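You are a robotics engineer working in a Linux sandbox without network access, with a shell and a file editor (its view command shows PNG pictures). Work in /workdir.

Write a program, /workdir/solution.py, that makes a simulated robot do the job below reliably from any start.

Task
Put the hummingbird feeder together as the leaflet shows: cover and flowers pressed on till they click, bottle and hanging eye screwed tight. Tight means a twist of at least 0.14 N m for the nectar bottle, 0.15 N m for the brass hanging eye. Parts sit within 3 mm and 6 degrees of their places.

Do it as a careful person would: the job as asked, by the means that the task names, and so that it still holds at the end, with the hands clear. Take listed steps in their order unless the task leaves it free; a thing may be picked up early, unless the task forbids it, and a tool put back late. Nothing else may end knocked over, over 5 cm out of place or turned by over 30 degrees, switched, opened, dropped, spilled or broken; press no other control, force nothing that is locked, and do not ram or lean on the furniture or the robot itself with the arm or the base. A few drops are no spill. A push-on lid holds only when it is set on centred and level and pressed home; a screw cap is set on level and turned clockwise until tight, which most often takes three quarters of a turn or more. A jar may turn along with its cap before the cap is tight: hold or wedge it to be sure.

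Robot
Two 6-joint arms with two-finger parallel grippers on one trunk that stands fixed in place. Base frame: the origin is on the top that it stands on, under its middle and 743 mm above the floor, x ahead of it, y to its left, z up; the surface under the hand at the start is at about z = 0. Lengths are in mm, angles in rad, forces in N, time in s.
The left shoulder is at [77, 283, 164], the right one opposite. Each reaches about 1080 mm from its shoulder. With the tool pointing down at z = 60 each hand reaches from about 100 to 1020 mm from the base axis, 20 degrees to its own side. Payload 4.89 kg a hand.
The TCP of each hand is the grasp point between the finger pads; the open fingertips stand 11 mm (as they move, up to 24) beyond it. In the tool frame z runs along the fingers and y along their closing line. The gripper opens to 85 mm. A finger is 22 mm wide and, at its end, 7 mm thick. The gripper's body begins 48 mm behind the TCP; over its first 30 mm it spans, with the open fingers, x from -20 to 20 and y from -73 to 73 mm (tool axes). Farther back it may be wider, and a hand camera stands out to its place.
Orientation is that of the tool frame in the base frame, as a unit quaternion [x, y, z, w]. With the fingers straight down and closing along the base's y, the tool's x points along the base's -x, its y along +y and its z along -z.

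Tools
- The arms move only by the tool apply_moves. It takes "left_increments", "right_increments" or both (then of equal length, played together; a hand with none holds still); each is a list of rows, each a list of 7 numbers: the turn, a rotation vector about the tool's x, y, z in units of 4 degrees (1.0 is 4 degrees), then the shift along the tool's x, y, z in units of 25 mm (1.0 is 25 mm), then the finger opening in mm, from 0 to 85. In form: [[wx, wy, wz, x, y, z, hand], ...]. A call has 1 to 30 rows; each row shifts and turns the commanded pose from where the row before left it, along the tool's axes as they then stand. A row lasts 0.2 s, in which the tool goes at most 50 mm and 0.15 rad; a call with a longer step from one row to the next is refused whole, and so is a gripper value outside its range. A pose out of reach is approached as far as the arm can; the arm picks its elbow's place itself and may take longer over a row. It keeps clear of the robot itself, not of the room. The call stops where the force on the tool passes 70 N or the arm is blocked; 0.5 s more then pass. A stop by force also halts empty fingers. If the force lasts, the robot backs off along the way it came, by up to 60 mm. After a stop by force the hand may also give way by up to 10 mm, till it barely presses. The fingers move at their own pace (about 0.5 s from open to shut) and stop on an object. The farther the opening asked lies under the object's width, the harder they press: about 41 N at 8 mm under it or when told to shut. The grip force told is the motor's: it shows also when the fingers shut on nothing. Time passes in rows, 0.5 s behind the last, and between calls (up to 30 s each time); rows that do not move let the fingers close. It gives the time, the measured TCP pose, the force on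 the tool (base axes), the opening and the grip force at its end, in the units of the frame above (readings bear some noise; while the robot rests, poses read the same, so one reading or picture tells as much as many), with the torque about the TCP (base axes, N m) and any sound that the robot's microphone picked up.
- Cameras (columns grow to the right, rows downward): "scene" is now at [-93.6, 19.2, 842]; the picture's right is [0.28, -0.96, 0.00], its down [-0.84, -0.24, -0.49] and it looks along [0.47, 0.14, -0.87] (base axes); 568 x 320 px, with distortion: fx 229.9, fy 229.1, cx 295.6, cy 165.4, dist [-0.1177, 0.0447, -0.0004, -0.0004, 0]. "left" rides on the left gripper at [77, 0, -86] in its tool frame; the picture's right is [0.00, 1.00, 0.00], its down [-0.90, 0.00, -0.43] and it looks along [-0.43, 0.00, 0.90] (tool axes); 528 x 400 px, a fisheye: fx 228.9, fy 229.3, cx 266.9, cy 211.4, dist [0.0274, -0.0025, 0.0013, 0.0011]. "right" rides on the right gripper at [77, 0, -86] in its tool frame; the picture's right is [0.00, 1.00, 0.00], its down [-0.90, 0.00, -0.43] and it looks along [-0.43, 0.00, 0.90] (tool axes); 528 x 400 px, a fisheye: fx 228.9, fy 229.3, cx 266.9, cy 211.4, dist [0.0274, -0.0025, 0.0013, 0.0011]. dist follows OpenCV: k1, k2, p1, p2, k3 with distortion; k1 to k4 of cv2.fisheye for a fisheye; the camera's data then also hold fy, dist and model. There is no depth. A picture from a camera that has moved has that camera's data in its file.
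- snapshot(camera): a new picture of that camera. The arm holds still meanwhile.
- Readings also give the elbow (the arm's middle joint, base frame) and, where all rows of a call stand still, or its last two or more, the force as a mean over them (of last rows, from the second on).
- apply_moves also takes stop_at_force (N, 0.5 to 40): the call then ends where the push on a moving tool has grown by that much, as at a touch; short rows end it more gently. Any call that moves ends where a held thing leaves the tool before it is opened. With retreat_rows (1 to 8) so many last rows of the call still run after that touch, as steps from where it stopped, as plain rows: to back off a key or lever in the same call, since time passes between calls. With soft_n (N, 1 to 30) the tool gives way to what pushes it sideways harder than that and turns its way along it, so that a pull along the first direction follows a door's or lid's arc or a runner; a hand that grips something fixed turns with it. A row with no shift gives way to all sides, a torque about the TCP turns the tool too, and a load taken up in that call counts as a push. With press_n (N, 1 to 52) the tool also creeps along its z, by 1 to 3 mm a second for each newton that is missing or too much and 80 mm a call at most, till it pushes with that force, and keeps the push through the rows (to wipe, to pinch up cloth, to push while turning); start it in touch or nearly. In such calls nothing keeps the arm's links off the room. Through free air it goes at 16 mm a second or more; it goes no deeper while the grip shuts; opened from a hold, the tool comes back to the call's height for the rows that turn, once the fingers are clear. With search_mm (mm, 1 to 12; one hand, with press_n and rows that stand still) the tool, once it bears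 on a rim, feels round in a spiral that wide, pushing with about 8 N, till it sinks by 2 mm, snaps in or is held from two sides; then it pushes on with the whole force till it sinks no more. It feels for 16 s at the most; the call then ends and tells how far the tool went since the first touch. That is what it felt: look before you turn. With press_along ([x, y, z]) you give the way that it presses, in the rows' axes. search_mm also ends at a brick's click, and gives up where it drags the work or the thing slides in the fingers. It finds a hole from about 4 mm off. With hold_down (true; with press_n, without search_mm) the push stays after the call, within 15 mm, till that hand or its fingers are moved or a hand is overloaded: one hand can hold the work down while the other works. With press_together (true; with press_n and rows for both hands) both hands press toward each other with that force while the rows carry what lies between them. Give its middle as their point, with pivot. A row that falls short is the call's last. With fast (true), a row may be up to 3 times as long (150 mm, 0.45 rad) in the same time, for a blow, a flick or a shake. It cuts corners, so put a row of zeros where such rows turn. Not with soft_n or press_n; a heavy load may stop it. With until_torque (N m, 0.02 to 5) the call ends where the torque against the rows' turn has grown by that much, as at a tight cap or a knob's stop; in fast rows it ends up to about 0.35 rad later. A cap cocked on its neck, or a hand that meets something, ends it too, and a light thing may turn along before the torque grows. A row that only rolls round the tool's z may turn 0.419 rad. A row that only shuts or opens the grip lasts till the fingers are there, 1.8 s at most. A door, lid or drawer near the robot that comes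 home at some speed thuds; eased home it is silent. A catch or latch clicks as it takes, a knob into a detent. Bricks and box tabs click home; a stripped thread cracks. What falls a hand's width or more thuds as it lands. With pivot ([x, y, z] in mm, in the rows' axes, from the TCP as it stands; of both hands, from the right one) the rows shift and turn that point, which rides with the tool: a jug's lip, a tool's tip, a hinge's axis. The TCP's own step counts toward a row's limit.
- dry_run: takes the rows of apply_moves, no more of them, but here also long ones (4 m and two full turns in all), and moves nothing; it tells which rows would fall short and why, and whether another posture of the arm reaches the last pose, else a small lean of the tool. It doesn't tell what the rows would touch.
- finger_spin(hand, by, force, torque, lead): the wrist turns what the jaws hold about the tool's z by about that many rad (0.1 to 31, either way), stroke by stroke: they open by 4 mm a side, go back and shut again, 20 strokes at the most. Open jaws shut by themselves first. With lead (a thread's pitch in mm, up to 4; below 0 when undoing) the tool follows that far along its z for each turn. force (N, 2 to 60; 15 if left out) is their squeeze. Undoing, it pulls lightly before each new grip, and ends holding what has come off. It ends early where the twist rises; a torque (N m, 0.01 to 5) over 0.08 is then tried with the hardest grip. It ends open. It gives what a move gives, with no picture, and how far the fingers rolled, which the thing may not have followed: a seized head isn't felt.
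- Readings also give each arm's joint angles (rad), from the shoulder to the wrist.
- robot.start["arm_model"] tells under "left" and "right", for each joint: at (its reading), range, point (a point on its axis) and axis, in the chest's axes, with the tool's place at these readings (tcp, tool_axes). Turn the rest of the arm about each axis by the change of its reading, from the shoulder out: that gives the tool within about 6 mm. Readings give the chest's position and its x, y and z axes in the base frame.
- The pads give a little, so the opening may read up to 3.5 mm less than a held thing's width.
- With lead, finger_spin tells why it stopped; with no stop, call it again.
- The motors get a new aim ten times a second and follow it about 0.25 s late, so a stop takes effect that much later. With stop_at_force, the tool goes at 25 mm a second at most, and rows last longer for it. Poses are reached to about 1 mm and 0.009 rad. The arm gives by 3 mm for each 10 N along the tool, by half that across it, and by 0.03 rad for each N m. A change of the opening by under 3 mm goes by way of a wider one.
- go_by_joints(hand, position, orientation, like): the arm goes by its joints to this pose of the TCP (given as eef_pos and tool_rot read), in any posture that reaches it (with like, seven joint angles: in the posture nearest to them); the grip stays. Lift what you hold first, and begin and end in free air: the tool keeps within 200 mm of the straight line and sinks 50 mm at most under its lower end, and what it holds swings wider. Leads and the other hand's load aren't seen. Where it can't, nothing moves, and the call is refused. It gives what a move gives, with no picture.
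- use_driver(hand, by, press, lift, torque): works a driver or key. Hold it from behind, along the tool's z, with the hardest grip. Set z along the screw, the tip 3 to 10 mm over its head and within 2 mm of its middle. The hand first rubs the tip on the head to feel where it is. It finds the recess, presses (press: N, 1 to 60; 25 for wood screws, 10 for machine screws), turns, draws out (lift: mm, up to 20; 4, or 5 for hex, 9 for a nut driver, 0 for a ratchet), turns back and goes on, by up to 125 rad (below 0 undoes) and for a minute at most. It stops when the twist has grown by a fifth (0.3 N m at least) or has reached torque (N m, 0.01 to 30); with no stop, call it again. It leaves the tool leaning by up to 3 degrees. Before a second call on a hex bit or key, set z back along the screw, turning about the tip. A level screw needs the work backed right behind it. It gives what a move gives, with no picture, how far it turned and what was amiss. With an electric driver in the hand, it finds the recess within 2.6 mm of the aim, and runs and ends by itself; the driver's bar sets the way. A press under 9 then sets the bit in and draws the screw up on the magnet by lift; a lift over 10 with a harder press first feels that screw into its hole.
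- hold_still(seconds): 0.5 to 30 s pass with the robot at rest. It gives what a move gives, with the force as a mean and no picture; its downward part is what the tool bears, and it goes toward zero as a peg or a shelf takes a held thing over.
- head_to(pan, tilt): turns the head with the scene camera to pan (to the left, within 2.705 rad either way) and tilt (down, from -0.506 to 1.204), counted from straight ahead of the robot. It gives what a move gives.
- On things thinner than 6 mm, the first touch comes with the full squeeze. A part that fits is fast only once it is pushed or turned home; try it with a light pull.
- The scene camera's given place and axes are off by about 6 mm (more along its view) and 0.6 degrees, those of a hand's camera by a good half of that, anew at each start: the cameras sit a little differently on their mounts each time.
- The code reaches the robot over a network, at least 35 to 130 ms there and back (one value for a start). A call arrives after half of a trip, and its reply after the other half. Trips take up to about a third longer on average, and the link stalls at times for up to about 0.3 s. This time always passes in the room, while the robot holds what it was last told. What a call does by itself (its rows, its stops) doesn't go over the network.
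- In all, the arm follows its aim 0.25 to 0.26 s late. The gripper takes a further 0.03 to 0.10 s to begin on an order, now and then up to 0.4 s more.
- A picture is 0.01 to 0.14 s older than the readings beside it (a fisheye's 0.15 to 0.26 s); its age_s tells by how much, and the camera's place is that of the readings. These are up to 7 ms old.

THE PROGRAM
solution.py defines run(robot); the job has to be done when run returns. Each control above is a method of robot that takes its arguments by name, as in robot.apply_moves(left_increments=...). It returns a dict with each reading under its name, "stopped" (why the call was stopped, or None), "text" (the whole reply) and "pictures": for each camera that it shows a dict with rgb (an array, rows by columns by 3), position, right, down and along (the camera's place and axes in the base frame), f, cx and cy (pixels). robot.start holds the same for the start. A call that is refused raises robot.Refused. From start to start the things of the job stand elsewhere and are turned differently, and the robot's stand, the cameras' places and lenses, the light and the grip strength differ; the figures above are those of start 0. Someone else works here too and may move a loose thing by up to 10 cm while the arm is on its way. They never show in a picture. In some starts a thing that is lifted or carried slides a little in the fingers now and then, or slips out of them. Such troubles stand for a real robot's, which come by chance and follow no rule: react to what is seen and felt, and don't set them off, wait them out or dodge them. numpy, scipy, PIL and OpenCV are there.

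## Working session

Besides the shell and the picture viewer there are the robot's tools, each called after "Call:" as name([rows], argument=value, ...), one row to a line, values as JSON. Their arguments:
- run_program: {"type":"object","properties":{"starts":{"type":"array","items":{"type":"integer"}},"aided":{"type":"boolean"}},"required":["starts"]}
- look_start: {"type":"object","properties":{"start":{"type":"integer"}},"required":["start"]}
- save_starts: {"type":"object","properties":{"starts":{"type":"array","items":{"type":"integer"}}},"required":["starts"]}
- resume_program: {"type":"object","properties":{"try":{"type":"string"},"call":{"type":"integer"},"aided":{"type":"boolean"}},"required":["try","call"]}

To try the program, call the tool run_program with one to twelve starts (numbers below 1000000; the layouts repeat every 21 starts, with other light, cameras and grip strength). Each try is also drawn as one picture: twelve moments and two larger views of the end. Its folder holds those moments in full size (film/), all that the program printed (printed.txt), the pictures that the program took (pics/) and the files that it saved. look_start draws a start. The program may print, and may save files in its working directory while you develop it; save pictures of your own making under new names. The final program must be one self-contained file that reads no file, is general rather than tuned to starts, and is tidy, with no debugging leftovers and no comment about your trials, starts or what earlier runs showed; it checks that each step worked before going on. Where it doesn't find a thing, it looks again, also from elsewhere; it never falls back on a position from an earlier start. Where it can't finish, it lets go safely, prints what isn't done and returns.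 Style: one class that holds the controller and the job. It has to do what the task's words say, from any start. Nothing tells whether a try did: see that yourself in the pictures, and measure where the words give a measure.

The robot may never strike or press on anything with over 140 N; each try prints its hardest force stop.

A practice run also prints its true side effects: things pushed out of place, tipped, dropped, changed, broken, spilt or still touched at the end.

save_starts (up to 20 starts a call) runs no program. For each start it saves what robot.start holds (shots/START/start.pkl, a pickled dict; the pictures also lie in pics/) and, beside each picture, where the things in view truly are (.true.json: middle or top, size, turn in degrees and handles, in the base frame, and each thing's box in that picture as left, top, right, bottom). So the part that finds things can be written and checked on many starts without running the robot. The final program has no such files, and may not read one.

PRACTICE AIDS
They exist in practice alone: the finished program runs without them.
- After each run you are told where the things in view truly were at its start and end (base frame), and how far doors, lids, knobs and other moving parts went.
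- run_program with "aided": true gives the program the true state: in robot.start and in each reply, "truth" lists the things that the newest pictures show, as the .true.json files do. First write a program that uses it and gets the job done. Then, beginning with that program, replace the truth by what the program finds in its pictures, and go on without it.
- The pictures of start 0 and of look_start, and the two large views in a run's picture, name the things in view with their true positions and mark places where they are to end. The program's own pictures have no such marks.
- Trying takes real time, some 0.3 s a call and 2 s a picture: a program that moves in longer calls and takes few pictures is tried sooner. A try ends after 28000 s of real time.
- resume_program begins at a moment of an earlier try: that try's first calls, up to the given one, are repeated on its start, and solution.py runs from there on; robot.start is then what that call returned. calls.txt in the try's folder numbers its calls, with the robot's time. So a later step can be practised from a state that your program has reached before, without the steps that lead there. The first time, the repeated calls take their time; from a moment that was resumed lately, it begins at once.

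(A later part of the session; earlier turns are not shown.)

```bash
cd /workdir && cat src/g2_seeing* src/g1_motion*
```

```text
    # ------------------------------------------------------------ seeing

    def look(self, camera):
        return self.view_of(camera, self.robot.snapshot(camera=camera)["pictures"][camera])

    def view_of(self, camera, picture):
        arms = [self.capsules(hand, self.tool(hand))[:7 if hand == camera else None] for hand in HANDS]
        pole = np.linspace([0, 0, 100, 20], [-140, 0, 745, 20], 30)
        robot = np.vstack([link_balls(np.vstack([MAST[:2], *arms])), pole])
        gripper = () if camera == "scene" else (camera, self.tool(camera), min(self.width(camera), 85))
        return develop(make_view(picture, self.correction[camera], robot, *gripper))

    def look_at(self, hand, target, distance, slant, roll):
        """A list with one picture of a point, from the side that leaves the wrist nearest to this roll, or with none."""
        others = [other for other in self.things if np.linalg.norm(other.pose[:2, 3] - target[:2]) > 15]
        for farther, flatter in ((0, 1), (50, 1), (50, 0.7), (140, 1), (140, 0.6), (260, 0.7)):
            poses = view_poses(target, distance + farther, slant * flatter)
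            poses = poses[self.workable(hand, poses) >= 0]
            blocked = [hidden(target, (pose @ CAMERA)[:3, 3], others, slack=7.0) for pose in poses]
            for pose in poses[np.argsort(abs(self.roll(hand, poses) - roll) + 2.5 * np.array(blocked))[:6:3]]:
                if self.travel(hand, pose):
                    return [self.look(hand)]
        return []

    def roll(self, hand, poses=None):
        return roll_of(self.shoulder[hand], SIDE[hand], self.tool(hand) if poses is None else poses)

    def others(self, thing):
        return [other for other in self.things if other is not thing]

    def loose(self, kind):
        return [thing for thing in self.of_kind(kind) if thing not in self.feeder]

    def missing(self):
        return [kind for kind in ("dish", *dict.fromkeys(ORDER)) if len(self.of_kind(kind)) < max(ORDER.count(kind), 1)]

    def add(self, kind, pose):
        self.things.append(SimpleNamespace(name=next(self.names), kind=kind, pose=pose, tries=0, fast=kind == "dish",
                                           heard=0, spots=[], shunned={hand: [] for hand in HANDS}))

    def floor_at(self, place):
        """Height of what a small thing would lie on at this place."""
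        for thing in self.of_kind("block") + [thing for thing in self.feeder if thing.kind == "cover"]:
            top = 20.0 if thing.kind == "block" else 34.0
            if distance_to(thing.kind, apply(inverse(thing.pose), [*place[:2], top - 2])) < 0:
                return top
        return 0.0

    def finds(self, kind, views, others, tilts, wanted=lambda place: True):
        """Likely poses of a thing, on the table or on other things, that no other thing takes up, as (score, pose)."""
        found, radius = [], SHAPES[kind]["blob"][2]
        for tilt, floor in itertools.product(tilts, (0.0, 20.0, 34.0) if radius < 30 else (0.0,)):
            found += candidates(kind, views, others, tilt, floor,
                                lambda place: wanted(place) and (radius > 30 or self.floor_at(place) == floor))
        return [(score, pose) for score, pose in found if score > 0.3 and self.vacant(kind, pose, others)]

    def vacant(self, kind, pose, others):
        patch, radius = patch_of(kind, pose), SHAPES[kind]["blob"][2]
        return all(distance_to(other.kind, apply(inverse(other.pose), patch)) > min(0.25 * radius, 8) for other in others)

    def identify(self, views, tipped):
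        """Finds everything but the feeder anew in these views: the large things first, and the clearest of them first."""
        self.things = self.feeder + self.of_kind("leaflet") * bool(self.feeder)
        for kinds in (("dish", "cover", "roof", "block"), ("bottle", "cup", "flower", "eye")):
            found = [(score, kind, pose) for kind in kinds if kind in self.missing() + ["block"]
                     for score, pose in self.finds(kind, views, self.things, (0.0, *SHAPES[kind].get("tipped", ()) * tipped))]
            for _, kind, pose in sorted(found, key=lambda entry: -entry[0]):
                if len(self.of_kind(kind)) < max(ORDER.count(kind), 1) and self.vacant(kind, pose, self.things):
                    self.add(kind, pose)
            if not self.of_kind("leaflet"):
                score, pose = find_leaflet(views, np.array([np.zeros(3)] + [thing.pose[:3, 3] for thing in self.things]))
                if score > 0.25:
                    self.add("leaflet", pose)

    def survey(self):
        """Looks over the table with all three cameras, from further places as long as a part is missing."""
        for hand in HANDS:
            self.park(hand)
        views = []
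        for pan in (1.5, -1.3, 0.2):
            self.call("head_to", pan=pan, tilt=1.2)
            views.append(self.look("scene"))
        for swing, height in ((0.0, 365), (1.3, 340), (-1.3, 340)):
            tipped = bool(self.feeder or swing)
            for hand, lookouts in LOOKOUTS.items():
                for x, y, yaw in lookouts:
                    pose = frame([x, y, height], fingers_down(yaw + swing, -0.2))
                    if self.workable(hand, pose[None])[0] >= 0 and self.travel(hand, pose):
                        views.append(self.look(hand))
                self.identify(views, tipped)
            self.feeder = self.feeder or self.of_kind("dish")
            for hand in LOOKOUTS if self.feeder else ():
                if hand not in self.calibrated and (hand == "right" or self.missing()) and self.attempt(self.calibrate, hand, 1):
                    for view in views:
                        view["pose"] = view["given"] @ self.correction[view["hand"] or "scene"]
                    self.identify(views, tipped)
            if not self.missing():
                break
        if not self.feeder:
            raise RuntimeError("the nectar dish was not found")

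    def shows(self, thing, view):
        return likeness([window(view, thing.kind, thing.pose)], thing.kind, thing.pose)

    def refine(self, thing, views, others):
        """Fits a loose thing to the edges in the views. Gives the share of its edges that agrees."""
        patch = patch_of(thing.kind, thing.pose)
        raised = float(self.floor_at(patch) > 0 and thing.kind != "block")
        spins = thing.kind in ("eye", "block") or 0.3 < tilt_of(thing.pose) < 3
        spread = [3, 3, 6 * raised, 0.03 * raised, 0.03 * raised, 0.2 * spins]
        agreement = fit_edges(views, [([thing], frame(patch), spread)], others, reaches=(8, 5, 3, 2, 1.5)[1 - int(raised):])
        if thing.kind == "cover":
            spin_into_place(views, [thing])
            agreement = fit_edges(views, [([thing], frame(patch), [1, 1, 0, 0, 0, 0.03])], others, reaches=(2, 1.5))
        return agreement

    def recognise(self, part, views, reach=150.0):
        """Finds a loose part within reach of its last place, and how it lies. Tells whether it is there."""
        last, others, trials = patch_of(part.kind, part.pose), self.others(part), []
        tilts, reach = (0.0, *SHAPES[part.kind].get("tipped", ())), reach + SHAPES[part.kind]["blob"][2]
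        found = self.finds(part.kind, views, others, tilts, lambda place: np.linalg.norm((place - last)[:2]) < reach)
        found = [(score - np.linalg.norm((patch_of(part.kind, pose) - last)[:2]) / 1000
                  - (0.03 + 0.05 * (len(views) < 2)) * (tilt_of(pose) > 0.3), pose) for score, pose in found]
        for score, pose in sorted(found, key=lambda entry: -entry[0])[:4]:
            trial = SimpleNamespace(kind=part.kind, pose=pose)
            trials.append((score + 0.4 * self.refine(trial, views, others), trial.pose))
        merit, pose = max(trials, key=lambda entry: entry[0], default=(0, None))
        if merit > 0.5:
            part.pose = pose
        return merit > 0.5

    def fit_feeder(self, views):
        """Measures where the feeder stands, also if it was moved. Tells whether it was seen."""
        before, marker = [thing.pose for thing in self.feeder], self.feeder[0]
        for thing in self.feeder:
            marker = thing if thing.kind in ("cover", "roof") else marker

        def fit_from(jump):
            for thing, pose in zip(self.feeder, before):
                thing.pose = shifted(pose, jump)
            pivot, copies = frame(self.feeder[0].pose[:3, 3]), [dict(view) for view in views]
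            slack = [0, 0, 6 * (views[0]["hand"] not in self.calibrated), 0, 0, 0]
            fit_edges(copies, [(self.feeder, pivot, [3, 3, 0, 0, 0, 0])], self.things, slack, (7, 4, 2.5))
            if marker.kind != "roof":
                spin_into_place(copies, self.feeder)
            return fit_edges(copies, [(self.feeder, pivot, [1, 1, 0, 0, 0, 0.03])], self.things, slack, (2, 1.5))

        if fit_from(0) < 0.5:
            for thing, pose in zip(self.feeder, before):
                thing.pose = pose
            found = candidates(marker.kind, views, self.of_kind("leaflet"), floor=marker.pose[2, 3],
                               wanted=lambda place: np.linalg.norm(place[:2] - marker.pose[:2, 3]) < 160)
            jumps = [np.zeros(3)] + [(pose - marker.pose)[:3, 3] * [1, 1, 0] for score, pose in found[:2] if score > 0.15]
            if fit_from(max(jumps, key=fit_from)) < 0.33:
                for thing, pose in zip(self.feeder, before):
                    thing.pose = pose
                return False
        stack = [thing for thing in self.feeder if thing.kind in ("bottle", "roof", "cup", "eye") and thing.fast]
        if stack:
            fit_edges(views, [(stack, frame(stack[0].pose[:3, 3]), [0.3, 0.3, 0, 0.006, 0.006, 0])], self.things,
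                      reaches=(3, 2, 1.5))
        return True

    def feeder_top(self):
        return max(apply(thing.pose, 2 * extent(thing.kind)[0])[2] for thing in self.feeder)

    def view_feeder(self, hand, height, distance, slant, roll):
        """Looks at the feeder at this height and measures it; from farther off and other sides if it does not show."""
        for farther, aside in ((0, 0), (120, 1.5), (0, -1.5), (200, 3)):
            target = self.feeder[0].pose[:3, 3] + height * UP
            views = self.look_at(hand, target, distance + farther, slant, wrap(roll + aside))
            if views and self.fit_feeder(views) and np.linalg.norm(self.feeder[0].pose[:2, 3] - target[:2]) < 40:
                return views
        raise RuntimeError("the feeder is not to be seen")

    def calibrate(self, hand):
        """Finds how a hand's camera sits on its mount, from views all round the feeder."""
        if hand in self.calibrated:
            return
        views, side, height = [], np.sign(self.roll(hand)) or 1.0, min(self.feeder_top() / 2, 60)
        for distance, slant, roll in ((200, 0.45, 2.4), (270, 0.75, 0.8), (200, 0.45, -0.8), (230, 0.6, -2.4)):
            before = self.feeder[0].pose
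            view = self.view_feeder(hand, height, distance + 2 * (height - 15), slant, side * roll)
            views = views * (gap(before, self.feeder[0].pose) < 20) + view
        groups = [(self.feeder, frame(self.feeder[0].pose[:3, 3]), [5, 5, 0, 0, 0, 0.05])]
        groups += [([thing], frame(thing.pose[:3, 3]), [5, 5, 0, 0, 0, 0]) for thing in self.loose("cover") + self.loose("roof")]
        if fit_edges(views, groups, self.things, [4, 4, 4, 0.007, 0.007, 0.007], (9, 7, 5, 3, 2, 1.5, 1.5)) < 0.35 or len(views) < 3:
            raise RuntimeError(f"the {hand} camera could not be calibrated")
        self.correction[hand] = inverse(views[0]["given"]) @ views[0]["pose"]
        self.calibrated.add(hand)


# ---------------------------------------------------------------- the job

class FeederJob:
    """Drives the robot and puts the feeder together, one arm at a time."""

    def __init__(self, robot):
        self.robot, self.reading = robot, robot.start
        self.shoulder = {hand: np.add(robot.start["chest position"], robot.start["arm_model"][hand]["point"][0])
                         for hand in HANDS}
        self.command = dict.fromkeys(HANDS, 85.0)
        self.correction = dict.fromkeys(HANDS + ("scene",), np.eye(4))
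        self.calibrated = set()
        self.things, self.feeder = [], []
        self.names = itertools.count()
        self.held = self.dropped = None
        self.sounds = []

    # ------------------------------------------------------------ readings and plain moves

    def call(self, control, **arguments):
        self.reading = getattr(self.robot, control)(**arguments)
        for line in re.findall(r"heard: (.*)", self.reading["text"]):
            self.sounds += re.findall(r"[a-z]+", line)

    def tool(self, hand):
        return frame(self.reading[hand + "_eef_pos"], Rotation.from_quat(self.reading[hand + "_tool_rot"]).as_matrix())

    def width(self, hand):
        return self.reading[hand + "_opening"]

    def rows(self, hand, start, poses):
        steps = [inverse(before) @ pose for before, pose in zip([start, *poses], poses)]
        return {hand + "_increments": [[*map(float, turn_vector(step[:3, :3]) / np.radians(4)), *map(float, step[:3, 3] / 25),
                                        float(self.command[hand])] for step in steps]}

    def in_reach(self, hand, poses):
        return "fall short" not in self.robot.dry_run(**self.rows(hand, self.tool(hand), poses))["text"]

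    def play(self, hand, poses, **options):
        """Goes through these poses, a row for each. Tells whether the move was stopped."""
        for first in range(0, len(poses), 30):
            start = self.tool(hand)
            if first and np.linalg.norm((poses[first - 1] - start)[:3, 3]) > 6:
                start = poses[first - 1]
            self.call("apply_moves", **self.rows(hand, start, poses[first:first + 30]), **options)
            if self.reading["stopped"]:
                return True
        return False

    def move(self, hand, pose, step=20.0, **options):
        return self.play(hand, [*straight(self.tool(hand), pose, step), pose], **options)

    def settle(self, hand, pose, within=0.6):
        """Corrects the hand until its measured pose is the one asked for."""
        for _ in range(4):
            error = inverse(self.tool(hand)) @ pose
            if np.linalg.norm(error[:3, 3]) < within and np.linalg.norm(turn_vector(error[:3, :3])) < 0.012 * within / 0.6:
                return
            if self.move(hand, pose, 5.0, stop_at_force=5.0):
                return

    def back_off(self, hand, by=HOVER):
        self.move(hand, self.tool(hand) @ frame(-by * UP), 12.0)

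    def fingers(self, hand, *openings):
        """Takes the fingers through these openings."""
        rows = [[0.0] * 6 + [float(np.clip(opening, 0, 85))] for opening in openings]
        self.command[hand] = rows[-1][6]
        self.call("apply_moves", **{hand + "_increments": rows})

    def shut(self, hand, width):
        """Shuts the fingers, slowly where they are to meet a thing of this width."""
        self.fingers(hand, width + 7.0, width + 3.5, width, 0.0)

    def release(self, part):
        """Opens the fingers little by little, so that what they hold settles softly."""
        first = max(self.width(part.hand) - 3.2, self.command[part.hand] + 3.2)
        self.fingers(part.hand, *np.arange(first, part.opening - 3.2, 3.2)[:4], part.opening)

    # ------------------------------------------------------------ keeping clear

    def of_kind(self, kind):
        return [thing for thing in self.things if thing.kind == kind]

    def bulk(self, hand, opening=None, leeway=0.0):
        """The hand and what it holds, the latter less some leeway, or else the bare hand at this opening, as balls."""
        balls = hand_balls(opening or min(self.width(hand), 85))
        if self.held and self.held.hand == hand and not opening:
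            points = apply(self.held.in_hand, np.vstack([cloud[::2] for _, cloud in solids(self.held.kind)[:8]]))
            balls = np.vstack([balls, np.column_stack([points, np.full(len(points), -leeway)])])
        return balls

    def room_from_things(self, balls, ignore=()):
        """Least distance of each set of balls from the table and the things on it."""
        room = (balls[..., 2] - balls[..., 3]).min(-1)
        for thing in self.things:
            if thing is not self.held and thing not in ignore:
                distance = distance_to(thing.kind, apply(inverse(thing.pose), balls[..., :3])) - balls[..., 3]
                room = np.minimum(room, distance.min(-1) - (8 if thing.kind == "leaflet" else 0))
        return room

    def room_for_arm(self, hand, poses, balls):
        """What is left of the margins that the arm keeps from itself, the mast, the things and the wall."""
        links, exists = arm_links(self.shoulder[hand], SIDE[hand], poses)
        arm, tool = link_balls(links[:, 2:]), placed_balls(poses, balls)
        wrist = np.concatenate([link_balls(links[:, 5:]), tool], 1)
        whole = np.concatenate([arm, tool], 1)
        rooms = [np.where(exists, 1e3, -1e3), capsule_room(wrist, links[:, :3]) - 36, capsule_room(whole, MAST) - 34,
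                 capsule_room(tool, links[:, 3:5]) - 30, self.room_from_things(arm[:, 16:]) - 20]
        for leaflet in self.of_kind("leaflet"):
            local, base = (apply(inverse(leaflet.pose), points) for points in (whole[..., :3], self.shoulder[hand]))
            wall = base[1] + 72 if base[1] > -130 else 120 + 0.33 * abs(local[..., 0])
            rooms.append((wall - local[..., 1] - whole[..., 3]).min(-1))
        return np.min(rooms, axis=0)

    def room(self, hand, poses, margin=18.0, opening=None):
        return np.minimum(self.room_for_arm(hand, poses, self.bulk(hand, opening, 18.0)),
                          self.room_from_things(placed_balls(poses, self.bulk(hand, opening))) - margin)

    def capsules(self, hand, pose):
        """An arm with its hand, as capsules."""
        balls = placed_balls(pose[None], np.array([[0, 0, -20, 62], [0, 0, -75, 76], [75, 0, -100, 28]], float))[0]
        links = arm_links(self.shoulder[hand], SIDE[hand], pose[None])[0][0]
        return np.vstack([links, np.column_stack([balls[:, :3], balls])])

    def room_from_other(self, hand, poses, other_pose):
        links = arm_links(self.shoulder[hand], SIDE[hand], poses)[0]
        balls = np.concatenate([link_balls(links[:, 2:]), placed_balls(poses, self.bulk(hand, leeway=6.0))], 1)
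        return capsule_room(balls, self.capsules(OTHER[hand], other_pose)) - 38

    def parking(self, hand):
        """High poses in which an arm may wait, the nearest first."""
        bearings = SIDE[hand] * np.array([0.0, -0.45, 0.4, 0.85, 1.3] if self.of_kind("leaflet") else [0.0, -0.45])
        position = self.shoulder[hand] * [1, 1, 0] + PARKING_RADIUS * heading(bearings) + PARKING_HEIGHT * UP
        poses = poses_with_roll(self.shoulder[hand], SIDE[hand], position, np.tile(-UP, (len(bearings), 1)), 0 * bearings)
        poses = poses[self.room(hand, poses) >= 0]
        return sorted(poses, key=lambda pose: gap(pose, self.tool(hand))) or [self.tool(hand)]

    def workable(self, hand, poses, margin=18.0, opening=None, squeeze=0.0):
        """Room at these poses, given that the other arm may be parked wherever it suits and be passed closer by squeeze."""
        room = self.room(hand, poses, margin, opening)
        good = room >= 0
        if good.any():
            apart = np.max([self.room_from_other(hand, poses[good], pose) for pose in self.parking(OTHER[hand])], axis=0)
            room[good] = np.minimum(apart + squeeze, room[good])
        return room

    def ways(self, hand, goal):
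        """Ways to the goal that are clear of all but the other arm."""
        step = 25.0 if self.held and self.held.hand == hand else 40.0
        for poses in routes(self.shoulder[hand], SIDE[hand], self.tool(hand), goal, step):
            if passable(poses, lambda some: self.room(hand, some)):
                yield poses

    def route(self, hand, ways, other_pose):
        """The first of these ways that is clear of the other arm, or None."""
        return next((poses[1:] for poses in ways if passable(poses, lambda some: self.room_from_other(hand, some, other_pose))), None)

    def travel(self, hand, goal, then=(), make_way=True):
        """Goes to a pose in free air, if there is a way. The other arm is parked clear of the poses that follow, too."""
        other, ends = OTHER[hand], np.array([goal, *then])
        places = [(min(self.room_from_other(hand, ends, pose).min(), 0), pose) for pose in self.parking(other)]
        places = sorted([place for place in places if place[0] >= -SQUEEZE], key=lambda place: -place[0])
        any_way, *copies = itertools.tee(self.ways(hand, goal), len(places) + 1)
        for (_, waiting), ways in zip(places, copies):
            way = self.route(hand, ways, waiting)
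            parked = np.linalg.norm((waiting - self.tool(other))[:3, 3]) < 15
            way_out = [] if parked or way is None else self.route(other, self.ways(other, waiting), self.tool(hand))
            if way is not None and way_out is not None:
                self.follow(other, way_out)
                self.follow(hand, way)
                return True
        only_crowded = make_way and bool(places) and next(any_way, None) is not None
        return only_crowded and self.park(hand) and self.travel(hand, goal, then, False)

    def park(self, hand):
        """Takes an arm to a waiting pose. Tells whether it had to move for that."""
        for pose in self.parking(hand):
            way = self.route(hand, self.ways(hand, pose), self.tool(OTHER[hand]))
            if way is not None:
                self.follow(hand, way)
                return len(way) > 5
        return False

    def follow(self, hand, way):
        if len(way) and (self.play(hand, way) or np.linalg.norm((way[-1] - self.tool(hand))[:3, 3]) > 15):
            raise RuntimeError(f"the {hand} arm was held up on its way")
        if len(way) > 1 and np.linalg.norm((way[-1] - self.tool(hand))[:3, 3]) > 5:
            self.move(hand, way[-1])
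```

```bash
cd /workdir && cat src/a_head.py src/b_parts.py src/d_arm.py
```

```text
"""Puts the hummingbird feeder together: cover, four flowers, bottle, roof, ant moat, hanging eye.

Parts are found by colour in the scene and hand pictures and then measured by fitting their
outlines. Lengths are in mm, angles in rad, forces in N, torques in N m. A frame is a 4 x 4 matrix.
"""
import contextlib
import functools
import itertools
import re
from types import SimpleNamespace

import cv2
import numpy as np
from scipy.spatial.transform import Rotation

UP = np.array([0.0, 0.0, 1.0])
HANDS = ("left", "right")


# ---------------------------------------------------------------- frames

def unit(v):
    v = np.asarray(v, float)
    return v / (np.linalg.norm(v, axis=-1, keepdims=True) + 1e-12)


def turn(vector):
    return Rotation.from_rotvec(vector).as_matrix()


def turn_vector(matrix):
    return Rotation.from_matrix(matrix).as_rotvec()


def wrap(angle, period=2 * np.pi):
    return (angle + period / 2) % period - period / 2


def heading(angle):
    return np.stack([np.cos(angle), np.sin(angle), np.zeros_like(angle)], -1)


def frame(position=(0, 0, 0), axes=None):
    out = np.eye(4)
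    out[:3, 3] = position
    if axes is not None:
        out[:3, :3] = axes
    return out


def inverse(pose):
    return frame(-pose[:3, :3].T @ pose[:3, 3], pose[:3, :3].T)


def apply(pose, points):
    return np.asarray(points, float) @ pose[:3, :3].T + pose[:3, 3]


def shifted(pose, by):
    return frame(pose[:3, 3] + by, pose[:3, :3])


def tilt_of(pose):
    return float(np.arccos(np.clip(pose[2, 2], -1, 1)))


def yaw_of(pose):
    return float(np.arctan2(pose[1, 0], pose[0, 0]))


def gap(a, b):
    """Distance on the table between two frames."""
    return float(np.linalg.norm(a[:2, 3] - b[:2, 3]))


def fingers_down(yaw, lean=0.0):
    """Tool axes: the camera looks towards yaw and the fingers lean that way from straight down."""
    return turn(UP * yaw) @ turn([0, -lean, 0]) @ np.diag([-1.0, 1.0, -1.0])



# ---------------------------------------------------------------- shapes

def circle(radius, height, count=None, centre=(0, 0)):
    """Points and tangents of a level circle."""
    angles = np.linspace(0, 2 * np.pi, count or int(np.clip(radius * 2.5, 14, 100)), endpoint=False)
    return radius * heading(angles) + [*centre, height], heading(angles + np.pi / 2)


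def wire(corners, step=5.0):
    """Points and tangents along straight pieces, the corners left out."""
    points, tangents = [], []
    for a, b in zip(corners[:-1], corners[1:]):
        count = max(1, int(np.linalg.norm(b - a) / step))
        points.append(a + (np.arange(count)[:, None] + 0.5) / count * (b - a))
        tangents.append(np.tile(unit(b - a), (count, 1)))
    return np.vstack(points), np.vstack(tangents)


PERCH = 87.8 * heading(np.arange(17) * np.pi / 8) + 12 * UP
SPOKES = [np.outer([68, 84], heading(np.pi / 4 + k * np.pi / 2)) + 12 * UP for k in range(4)]
HOLES = 46.0 * heading(np.arange(4) * np.pi / 2) + 10.5 * UP
BLOCK = np.array([90.0, 60.0, 10.0])
BLOCK_FOOT = np.array([[1, 1, 0], [-1, 1, 0], [-1, -1, 0], [1, -1, 0], [1, 1, 0]]) * BLOCK
RING = tuple(a[:, [0, 2, 1]] + [0, 0, z] for a, z in zip(circle(12.5, 0, 28), (29.5, 0)))

# Each part is a profile (radius, height) turned about its z axis, with its foot at z = 0.
# blob: colour, height and radius of the patch it is found by; creases: circles that show as edges;
# lines: other edges; tubes: (points, tangents, radius); bulk: the profile to keep clear of; tipped: tilts at which it can also rest.
SHAPES = {
    "dish": dict(blob=("green", 18, 55), profile=[(0, 0), (64, 0), (65.5, 30), (62.5, 30), (60, 3), (0, 3)],
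                 creases=[(65.5, 30), (62.5, 30)], bulk=[(0, 0), (91, 0), (91, 15), (66, 15), (66, 30), (0, 30)],
                 tubes=[(*wire(PERCH, 8), 2.0)] + [(*wire(spoke, 3), 2.0) for spoke in SPOKES]),
    "cover": dict(blob=("red", 10, 55), creases=[(66.7, 10.5), (19.5, 26.8), (15, 26.8)],
                  profile=[(0, 0), (60, 0), (60, 7), (66.7, 7), (66.7, 10.5), (19.5, 10.5), (19.5, 26.8), (15, 26.8),
                           (15, 10.5), (0, 10.5)], lines=[circle(4.8, h[2], 16, h[:2]) for h in HOLES]),
    "flower": dict(blob=("yellow", 14, 12), creases=[(4, 0), (13.3, 20.5)], lines=[circle(2.4, 15.5, 30)],
                   profile=[(0, 0), (4, 0), (4, 9), (11.3, 9), (13, 13), (13.3, 20.5), (2.4, 15.5), (0, 15.5)],
                   tipped=(0.89, 1.52, np.pi)),
    "bottle": dict(blob=("copper", 128, 22), creases=[(25.8, 121.2), (26.2, 130), (26, 40.6), (13.8, 1), (2.7, 191)],
                   blurred=(0, 16, 40),
                   profile=[(0, 0), (13, 0), (13, 16), (26, 40), (26, 121.3), (26, 130), (12, 133), (12, 140.5), (2.8, 140.5),
                            (2.8, 192), (0, 192)], tipped=(np.pi / 2,)),
    "roof": dict(blob=("copper", 10, 55), creases=[(70.6, 0.7), (12.9, 21.2), (12.2, 34.4), (3.1, 34.5)],
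                 profile=[(0, 18), (12, 18), (70, 0), (70.6, 0), (70.6, 1), (12.5, 21.2), (12.2, 34.4), (0, 34.4)]),
    "cup": dict(blob=("red", 18, 22), creases=[(22.3, 1.4), (24.1, 25.7), (22, 26.6), (7, 28), (3.5, 28)],
                profile=[(0, 0), (22, 0), (24, 26), (22, 26), (19.5, 2), (7, 2), (7, 28), (0, 28)], blurred=(0, 2),
                bulk=[(0, 0), (24, 0), (24, 28), (0, 28)], tipped=(np.pi / 2, np.pi)),
    "eye": dict(blob=("brass", 10, 10), creases=[(10.8, 0), (11, 11.3)], tubes=[(*RING, 3.0)],
                profile=[(0, 0), (11, 0), (11, 11.3), (4, 11.3), (4, 15), (0, 15)],
                bulk=[(0, 0), (11, 0), (15.5, 24), (15.5, 35), (7, 45), (0, 45)], tipped=(1.83,)),
    "block": dict(blob=("wood", 20, 55), profile=[], creases=[], lines=[wire(BLOCK_FOOT), wire(BLOCK_FOOT + 20 * UP)]),
}
LEAFLET, LEAFLET_SLOPE = np.array([210.0, 96.5, 265.0]), 0.53
ORDER = ("cover", "flower", "flower", "flower", "flower", "bottle", "roof", "cup", "eye")
SNAPS = ("cover", "flower")
NAMES = {"cover": "feeder cover", "flower": "feeding flower", "bottle": "nectar bottle", "roof": "rain roof",
         "cup": "ant moat cup", "eye": "hanging eye", "dish": "nectar dish"}
# Grips on a standing and on a lying part: the height on its axis, how far the fingertips may pass it, the width there.
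GRIPS = {"cover": [(20, 7, 39)], "flower": [(16.5, 5, 27), (15, 5, 27)], "bottle": [(158, 16, 5.5), (100, 12, 52)],
         "roof": [(28.5, 5.5, 26)], "cup": [(22, 11, 48), (20, 8, 47)], "eye": [(29.5, 11.5, 6), (29.5, 4, 31)]}
TWIST_GRIPS = {"bottle": (137, 3.7, 24), "eye": GRIPS["eye"][0]}
# Height of a part's foot when it misses and bears on the rim, how far it sinks when it finds its way in,
# how far off it may be for that, and the height of its foot when it is home.
FITS = {"cover": (30, 4, 2.5, 23), "flower": (34, 4, 2.2, 25), "bottle": (50, 6, 1.3, 34), "roof": (208, 6, 1.2, 156),
        "cup": (226, 6, 1.0, 191.5), "eye": (226, 3, 0.9, 219.5)}
PITCH, TIGHT = {"bottle": 3.0, "eye": 1.0}, 0.2
CELL, BORDER = 0.25, 30.0


@functools.cache
def distance_table(kind, bulky):
    shape = SHAPES[kind]
    profile = np.array(shape.get("bulk", shape["profile"]) if bulky else shape["profile"], float)
    size = np.ceil((profile.max(0) + [BORDER, 2 * BORDER]) / CELL).astype(int)
    solid = np.zeros(size[::-1], np.uint8)
    cv2.fillPoly(solid, [np.round((profile + [0, BORDER]) / CELL).astype(np.int32)], 1)
    outside, inside = (cv2.distanceTransform(side, cv2.DIST_L2, cv2.DIST_MASK_PRECISE) for side in (1 - solid, solid))
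    return (outside - np.maximum(inside - 1, 0)) * CELL


def distance_to(kind, points, bulky=True):
    """Signed distance of points, given in the thing's own frame, from its surface."""
    if kind == "block":
        beyond = abs(points - BLOCK[2] * UP) - BLOCK
        return np.linalg.norm(np.maximum(beyond, 0), axis=-1) + np.minimum(beyond.max(-1), 0)
    if kind == "leaflet":
        face = (LEAFLET_SLOPE * points[..., 2] - LEAFLET[1] - points[..., 1]) / np.hypot(1, LEAFLET_SLOPE)
        return np.maximum(face, (abs(points) - LEAFLET).max(-1))
    table = distance_table(kind, bulky)
    across, up = np.hypot(points[..., 0], points[..., 1]) / CELL, (points[..., 2] + BORDER) / CELL
    column, row = np.minimum(across, table.shape[1] - 1), np.clip(up, 0, table.shape[0] - 1)
    return table[(row + 0.5).astype(int), (column + 0.5).astype(int)] + np.hypot(across - column, up - row) * CELL * 0.8


@functools.cache
def solids(kind):
    """Convex pieces of a thing, each as its colour and a cloud of points."""
    if kind == "block":
        rim = np.vstack([wire(BLOCK_FOOT, 30)[0], BLOCK_FOOT])
        return [("wood", np.vstack([rim, rim + 2 * BLOCK[2] * UP]))]
    shape, pieces = SHAPES[kind], []
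    for low, high in zip(shape["profile"][:-1], shape["profile"][1:]):
        if high[1] > low[1]:
            colour = shape["blob"][0] if kind != "bottle" else "pink" if low[1] < 120 else "copper" if low[1] < 140 else "brass"
            pieces.append((colour, np.vstack([circle(*end, 20)[0] for end in (low, high)])))
    if kind == "eye":
        beads = RING[0][::2, None] + 3.0 * np.vstack([np.eye(3), -np.eye(3)])
        pieces += [("brass", np.vstack(pair)) for pair in zip(beads, np.roll(beads, 1, 0))]
    return pieces


@functools.cache
def extent(kind):
    """Middle of a thing in its own frame, and the radius of a ball round it."""
    points = np.vstack([cloud for _, cloud in solids(kind)])
    middle = UP * points[:, 2].max() / 2
    return middle, np.linalg.norm(points - middle, axis=1).max()


def middle_of(kind, pose):
    return apply(pose, extent(kind)[0])


def crease_of(profile, crease, camera):
    """The part of a crease at which one of the two faces that meet there is turned to the camera."""
    corner = np.argmin(np.linalg.norm(np.subtract(profile, crease), axis=1))
    points, tangents = circle(*crease)
    outward, sight = np.cross(tangents, UP), unit(camera - points)
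    facing = [(sight * (rise * outward - spread * UP)).sum(1) > 0.05
              for spread, rise in unit(np.diff(profile[max(corner - 1, 0):corner + 2], axis=0))]
    return points[np.any(facing, 0)], tangents[np.any(facing, 0)]


def edges_of(kind, camera):
    """Points and tangents of all edges and outlines as seen from this point of the part's frame."""
    shape = SHAPES[kind]
    curves = [crease_of(shape["profile"], crease, camera) for crease in shape["creases"]] + shape.get("lines", [])
    away, towards = np.hypot(camera[0], camera[1]) + 1e-6, np.arctan2(camera[1], camera[0])
    for (r0, z0), (r1, z1) in zip(shape["profile"][:-1], shape["profile"][1:]):
        cosine = (r0 + (r1 - r0) * (camera[2] - z0) / (z1 - z0)) / away if z1 - z0 > 4 else 1
        for side in (-1, 1) if abs(cosine) < 1 and z0 not in shape.get("blurred", ()) else ():
            outward = heading(towards + side * np.arccos(cosine))
            curves.append(wire([r0 * outward + z0 * UP, r1 * outward + z1 * UP], 3.0))
    for points, tangents, radius in shape.get("tubes", []):
        across = radius * unit(np.cross(tangents, camera - points))
        curves += [(points + across, tangents), (points - across, tangents)]
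    return tuple(np.vstack(part) for part in zip(*curves))

# ---------------------------------------------------------------- arms

SIDE, OTHER = {"left": 1.0, "right": -1.0}, {"left": "right", "right": "left"}
UPPER_ARM, FOREARM, WRIST_OFFSET, WRIST_LINK, TOOL_LENGTH = 425.0, 392.0, 134.0, 100.0, 242.0
ROLL_LIMIT, PARKING_RADIUS, PARKING_HEIGHT, HOVER, SQUEEZE = 2.95, 490.0, 540.0, 75.0, 22.0
CAMERA = frame([77.0, 0.0, -86.2], np.array([[0, 1, 0], [-0.9026, 0, -0.4305], [-0.4305, 0, 0.9026]]).T)
CAMERA_SLANT = 0.445
YAWS = np.arange(24) * np.pi / 12
# Where each hand's camera looks over the table from: x, y and the way it faces.
LOOKOUTS = {"right": [(20, -170, 1.9), (130, -150, 2.0), (430, -200, 0.2), (420, 60, 0.3), (260, 140, 1.0)],
            "left": [(420, 230, -0.2), (420, 560, 0.0)]}
MAST = np.array([[0, 0, -20, 0, 0, 20, 48], [-95, 0, 100, 60, 0, 100, 30], [0, 0, 100, -160, 0, 840, 20]], float)


def fingertip(opening):
    """How far the fingertips stand beyond the TCP at this opening."""
    return float(np.sqrt(57.5 ** 2 - (opening / 2 - 5.7) ** 2) - 33.0)


def hand_balls(opening):
    """The gripper and its camera as balls (x, y, z, radius) in the tool frame."""
    tip, half = fingertip(opening), opening / 2
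    balls = [(0, 0, -68, 22), (0, 0, -100, 40), (80, 0, -97, 20), (55, 0, -112, 15), (-45, 0, -100, 21)]
    for side in (-1, 1):
        balls += [(x, side * (half + 3.5), tip - z, 3.5) for x in (-7.5, 0, 7.5) for z in (3.5, 10)]
        balls += [(x, side * (half + 5), tip - z, 5.5) for x in (-5.5, 5.5) for z in (18, 28)]
        balls += [(0, side * (half + 13), tip - 42, 14), (0, side * (half + 16), tip - 58, 17),
                  (0, side * (38 + half / 3), -68, 22), (0, side * 30, -75, 24)]
    return np.array(balls, float)


def arm_plane(shoulder, side, position, tool_z):
    """Forward and inward directions of the arm's plane and the direction of the last wrist link."""
    reach = position - TOOL_LENGTH * tool_z - shoulder
    radius = np.maximum(np.hypot(reach[..., 0], reach[..., 1]), WRIST_OFFSET + 1e-3)
    azimuth = np.arctan2(reach[..., 1], reach[..., 0]) + side * np.arcsin(WRIST_OFFSET / radius)
    forward, inward = heading(azimuth), heading(azimuth - side * np.pi / 2)
    return forward, inward, side * np.cross(inward, tool_z)


def roll_of(shoulder, side, poses):
    """Angle of the last joint, counted anticlockwise from above when the fingers point down."""
    tool_x, tool_z = poses[..., :3, 0], poses[..., :3, 2]
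    link = unit(arm_plane(shoulder, side, poses[..., :3, 3], tool_z)[2])
    return np.arctan2((np.cross(link, tool_x) * tool_z).sum(-1), -(link * tool_x).sum(-1))


def poses_with_roll(shoulder, side, position, tool_z, roll):
    link = unit(arm_plane(shoulder, side, position, tool_z)[2])
    tool_x = np.cross(tool_z, link) * np.sin(roll)[:, None] - link * np.cos(roll)[:, None]
    poses = np.tile(np.eye(4), (len(roll), 1, 1))
    poses[:, :3] = np.stack([tool_x, np.cross(tool_z, tool_x), tool_z, position], -1)
    return poses


def arm_links(shoulder, side, poses):
    """Elbow-up solution for each pose: the links as capsules (end, end, radius), and if it exists."""
    position, tool_z = poses[:, :3, 3], poses[:, :3, 2]
    forward, inward, link = arm_plane(shoulder, side, position, tool_z)
    wrist3 = position - TOOL_LENGTH * tool_z
    wrist2 = wrist3 - WRIST_LINK * unit(link)
    wrist1 = wrist2 - (WRIST_OFFSET - 7) * inward
    out, up = ((wrist1 - shoulder) * forward).sum(-1), wrist1[:, 2] - shoulder[2]
    bend = np.arccos(np.clip((out ** 2 + up ** 2 - UPPER_ARM ** 2 - FOREARM ** 2) / (2 * UPPER_ARM * FOREARM), -1, 1))
    pitch = np.arctan2(out, up) - np.arctan2(FOREARM * np.sin(bend), UPPER_ARM + FOREARM * np.cos(bend))
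    elbow = shoulder + UPPER_ARM * (np.sin(pitch)[:, None] * forward + np.cos(pitch)[:, None] * UP)
    wrist_angle = pitch + bend + np.arctan2(link[:, 2], (link * forward).sum(-1))
    exists = ((np.linalg.norm((wrist3 - shoulder)[:, :2], axis=1) > WRIST_OFFSET + 25) & (bend > 0.35) & (bend < 2.8)
              & (pitch > -1.3) & (wrist_angle > -0.9) & (wrist_angle < 4.4) & (forward[:, 0] > -0.97)
              & (np.linalg.norm(link, axis=1) > 0.4) & (abs(roll_of(shoulder, side, poses)) < ROLL_LIMIT))
    top = np.broadcast_to(shoulder, position.shape)
    links = [(top - 150 * UP, top + 10 * UP, 68), (top, top + 150 * inward, 64),
             (top + 138 * inward, elbow + 138 * inward, 52), (elbow + 150 * inward, elbow, 62),
             (elbow + 7 * inward, wrist1, 46), (wrist1 - 15 * inward, wrist2, 44),
             (wrist2 - 20 * unit(link), wrist3, 44), (wrist3 - 10 * tool_z, position - 120 * tool_z, 42)]
    return np.stack([np.column_stack([a, b, np.full(len(a), r)]) for a, b, r in links], 1), exists


def link_balls(links):
    steps = np.linspace(0, 1, 8)[:, None]
    centres = links[..., None, :3] * (1 - steps) + links[..., None, 3:6] * steps
    radii = np.broadcast_to(links[..., None, 6:], centres.shape[:-1] + (1,))
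    return np.concatenate([centres, radii], -1).reshape(links.shape[:-2] + (-1, 4))


def placed_balls(poses, balls):
    centres = np.einsum("nij,kj->nki", poses[:, :3, :3], balls[:, :3]) + poses[:, None, :3, 3]
    return np.concatenate([centres, np.broadcast_to(balls[:, 3:], centres.shape[:2] + (1,))], -1)


def capsule_room(balls, capsules):
    """Least room between the balls (n, k, 4) and the capsules ((n,) m, 7), for each n."""
    start, span = capsules[..., None, :, :3], capsules[..., None, :, 3:6] - capsules[..., None, :, :3]
    offset = balls[:, :, None, :3] - start
    along = np.clip((offset * span).sum(-1) / ((span * span).sum(-1) + 1e-9), 0, 1)
    room = np.linalg.norm(offset - along[..., None] * span, axis=-1) - capsules[..., None, :, 6] - balls[:, :, 3:]
    return room.min((1, 2))



def straight(start, end, step=20.0, swing=0.12):
    """Poses along the straight way between two frames, the first left out."""
    shift, rotation = end[:3, 3] - start[:3, 3], turn_vector(end[:3, :3] @ start[:3, :3].T)
    count = int(max(np.linalg.norm(shift) / step, np.linalg.norm(rotation) / swing)) + 1
    return np.array([frame(start[:3, 3] + shift * part, turn(rotation * part) @ start[:3, :3])
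                     for part in np.arange(1, count + 1) / count])


def swept(shoulder, side, corners, step):
    """Poses along legs that are even in radius, bearing, height, roll and lean, eased at each corner."""
    def poses_at(rows):
        position = shoulder * [1, 1, 0] + rows[:, :1] * heading(rows[:, 1]) + rows[:, 2:3] * UP
        return poses_with_roll(shoulder, side, position, unit(rows[:, 4:]), rows[:, 3])

    legs = [corners[:1]]
    for a, b in zip(corners[:-1], corners[1:]):
        trial = poses_at(np.linspace(a, b, 9))
        shifts = np.linalg.norm(np.diff(trial[:, :3, 3], axis=0), axis=1)
        swings = Rotation.from_matrix(trial[1:, :3, :3] @ trial[:-1, :3, :3].transpose(0, 2, 1)).magnitude()
        length = 8 * max(shifts.max() / step, swings.max() / 0.125)
        if length > 0.01:
            pace = np.array([0.3, 0.6] + [1.0] * int(max(np.ceil(length - 1.8), 0)) + [0.6, 0.3, 0.0])
            legs.append(a + np.cumsum(pace)[:, None] / pace.sum() * (b - a))
    return poses_at(np.vstack(legs))


def routes(shoulder, side, start, goal, step):
    """Ways between two poses, the shortest first: direct, over a height, drawn in or out, and by corners picked at random."""
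    ends = []
    for pose in (start, goal):
        reach = pose[:3, 3] - shoulder
        ends.append([np.hypot(*reach[:2]), np.arctan2(reach[1], reach[0]), pose[2, 3], roll_of(shoulder, side, pose),
                     *pose[:3, 2]])
    a, b = np.array(ends)
    yield swept(shoulder, side, np.array([a, b]), step)
    top = max(a[2], b[2])
    for radius, height in itertools.product((None, a[0], b[0], 300, 480, 600), top + np.array([0, 40, 90, 160, 260, 360])):
        corners = np.array([a, a, a, b, b, b])
        corners[1:5, 2] = height
        if radius:
            corners[2:4, 0] = radius
        yield swept(shoulder, side, corners, step)
    random = np.random.default_rng(0)
    for _ in range(160):
        corners = np.array([a, a, a, b, b, b])
        corners[1:5, :4] += random.normal(size=(4, 4)) * np.outer([1, 2, 2, 1], [25, 0.08, 15, 0.3]) + [0, 0, 25, 0]
        corners[2:4, 0] = random.uniform(220, 600)
        corners[2:4, 2] = random.uniform(min(a[2], b[2]), top + 300)
        yield swept(shoulder, side, corners, step)


def passable(poses, room_at):
    """Whether a way is clear, or at least no tighter than its ends are. Tries a few of its poses first."""
    for some in (np.concatenate([poses[:-1:5], poses[-1:]]), poses):
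        room = room_at(some)
        from_ends = np.linalg.norm(some[:, None, :3, 3] - some[[0, -1], :3, 3], axis=-1)
        if (room < np.minimum(room[[0, -1]] - 1.5 + 0.1 * from_ends, 0).min(1)).any():
            return False
    return True


def view_poses(target, distance, slant):
    """Tool poses all round a point, with the hand's camera aimed at it, slant from straight down."""
    all_axes = [fingers_down(yaw, slant - CAMERA_SLANT) for yaw in YAWS]
    return np.array([frame(target - axes @ (distance * CAMERA[:3, 2] + CAMERA[:3, 3]), axes) for axes in all_axes])
```

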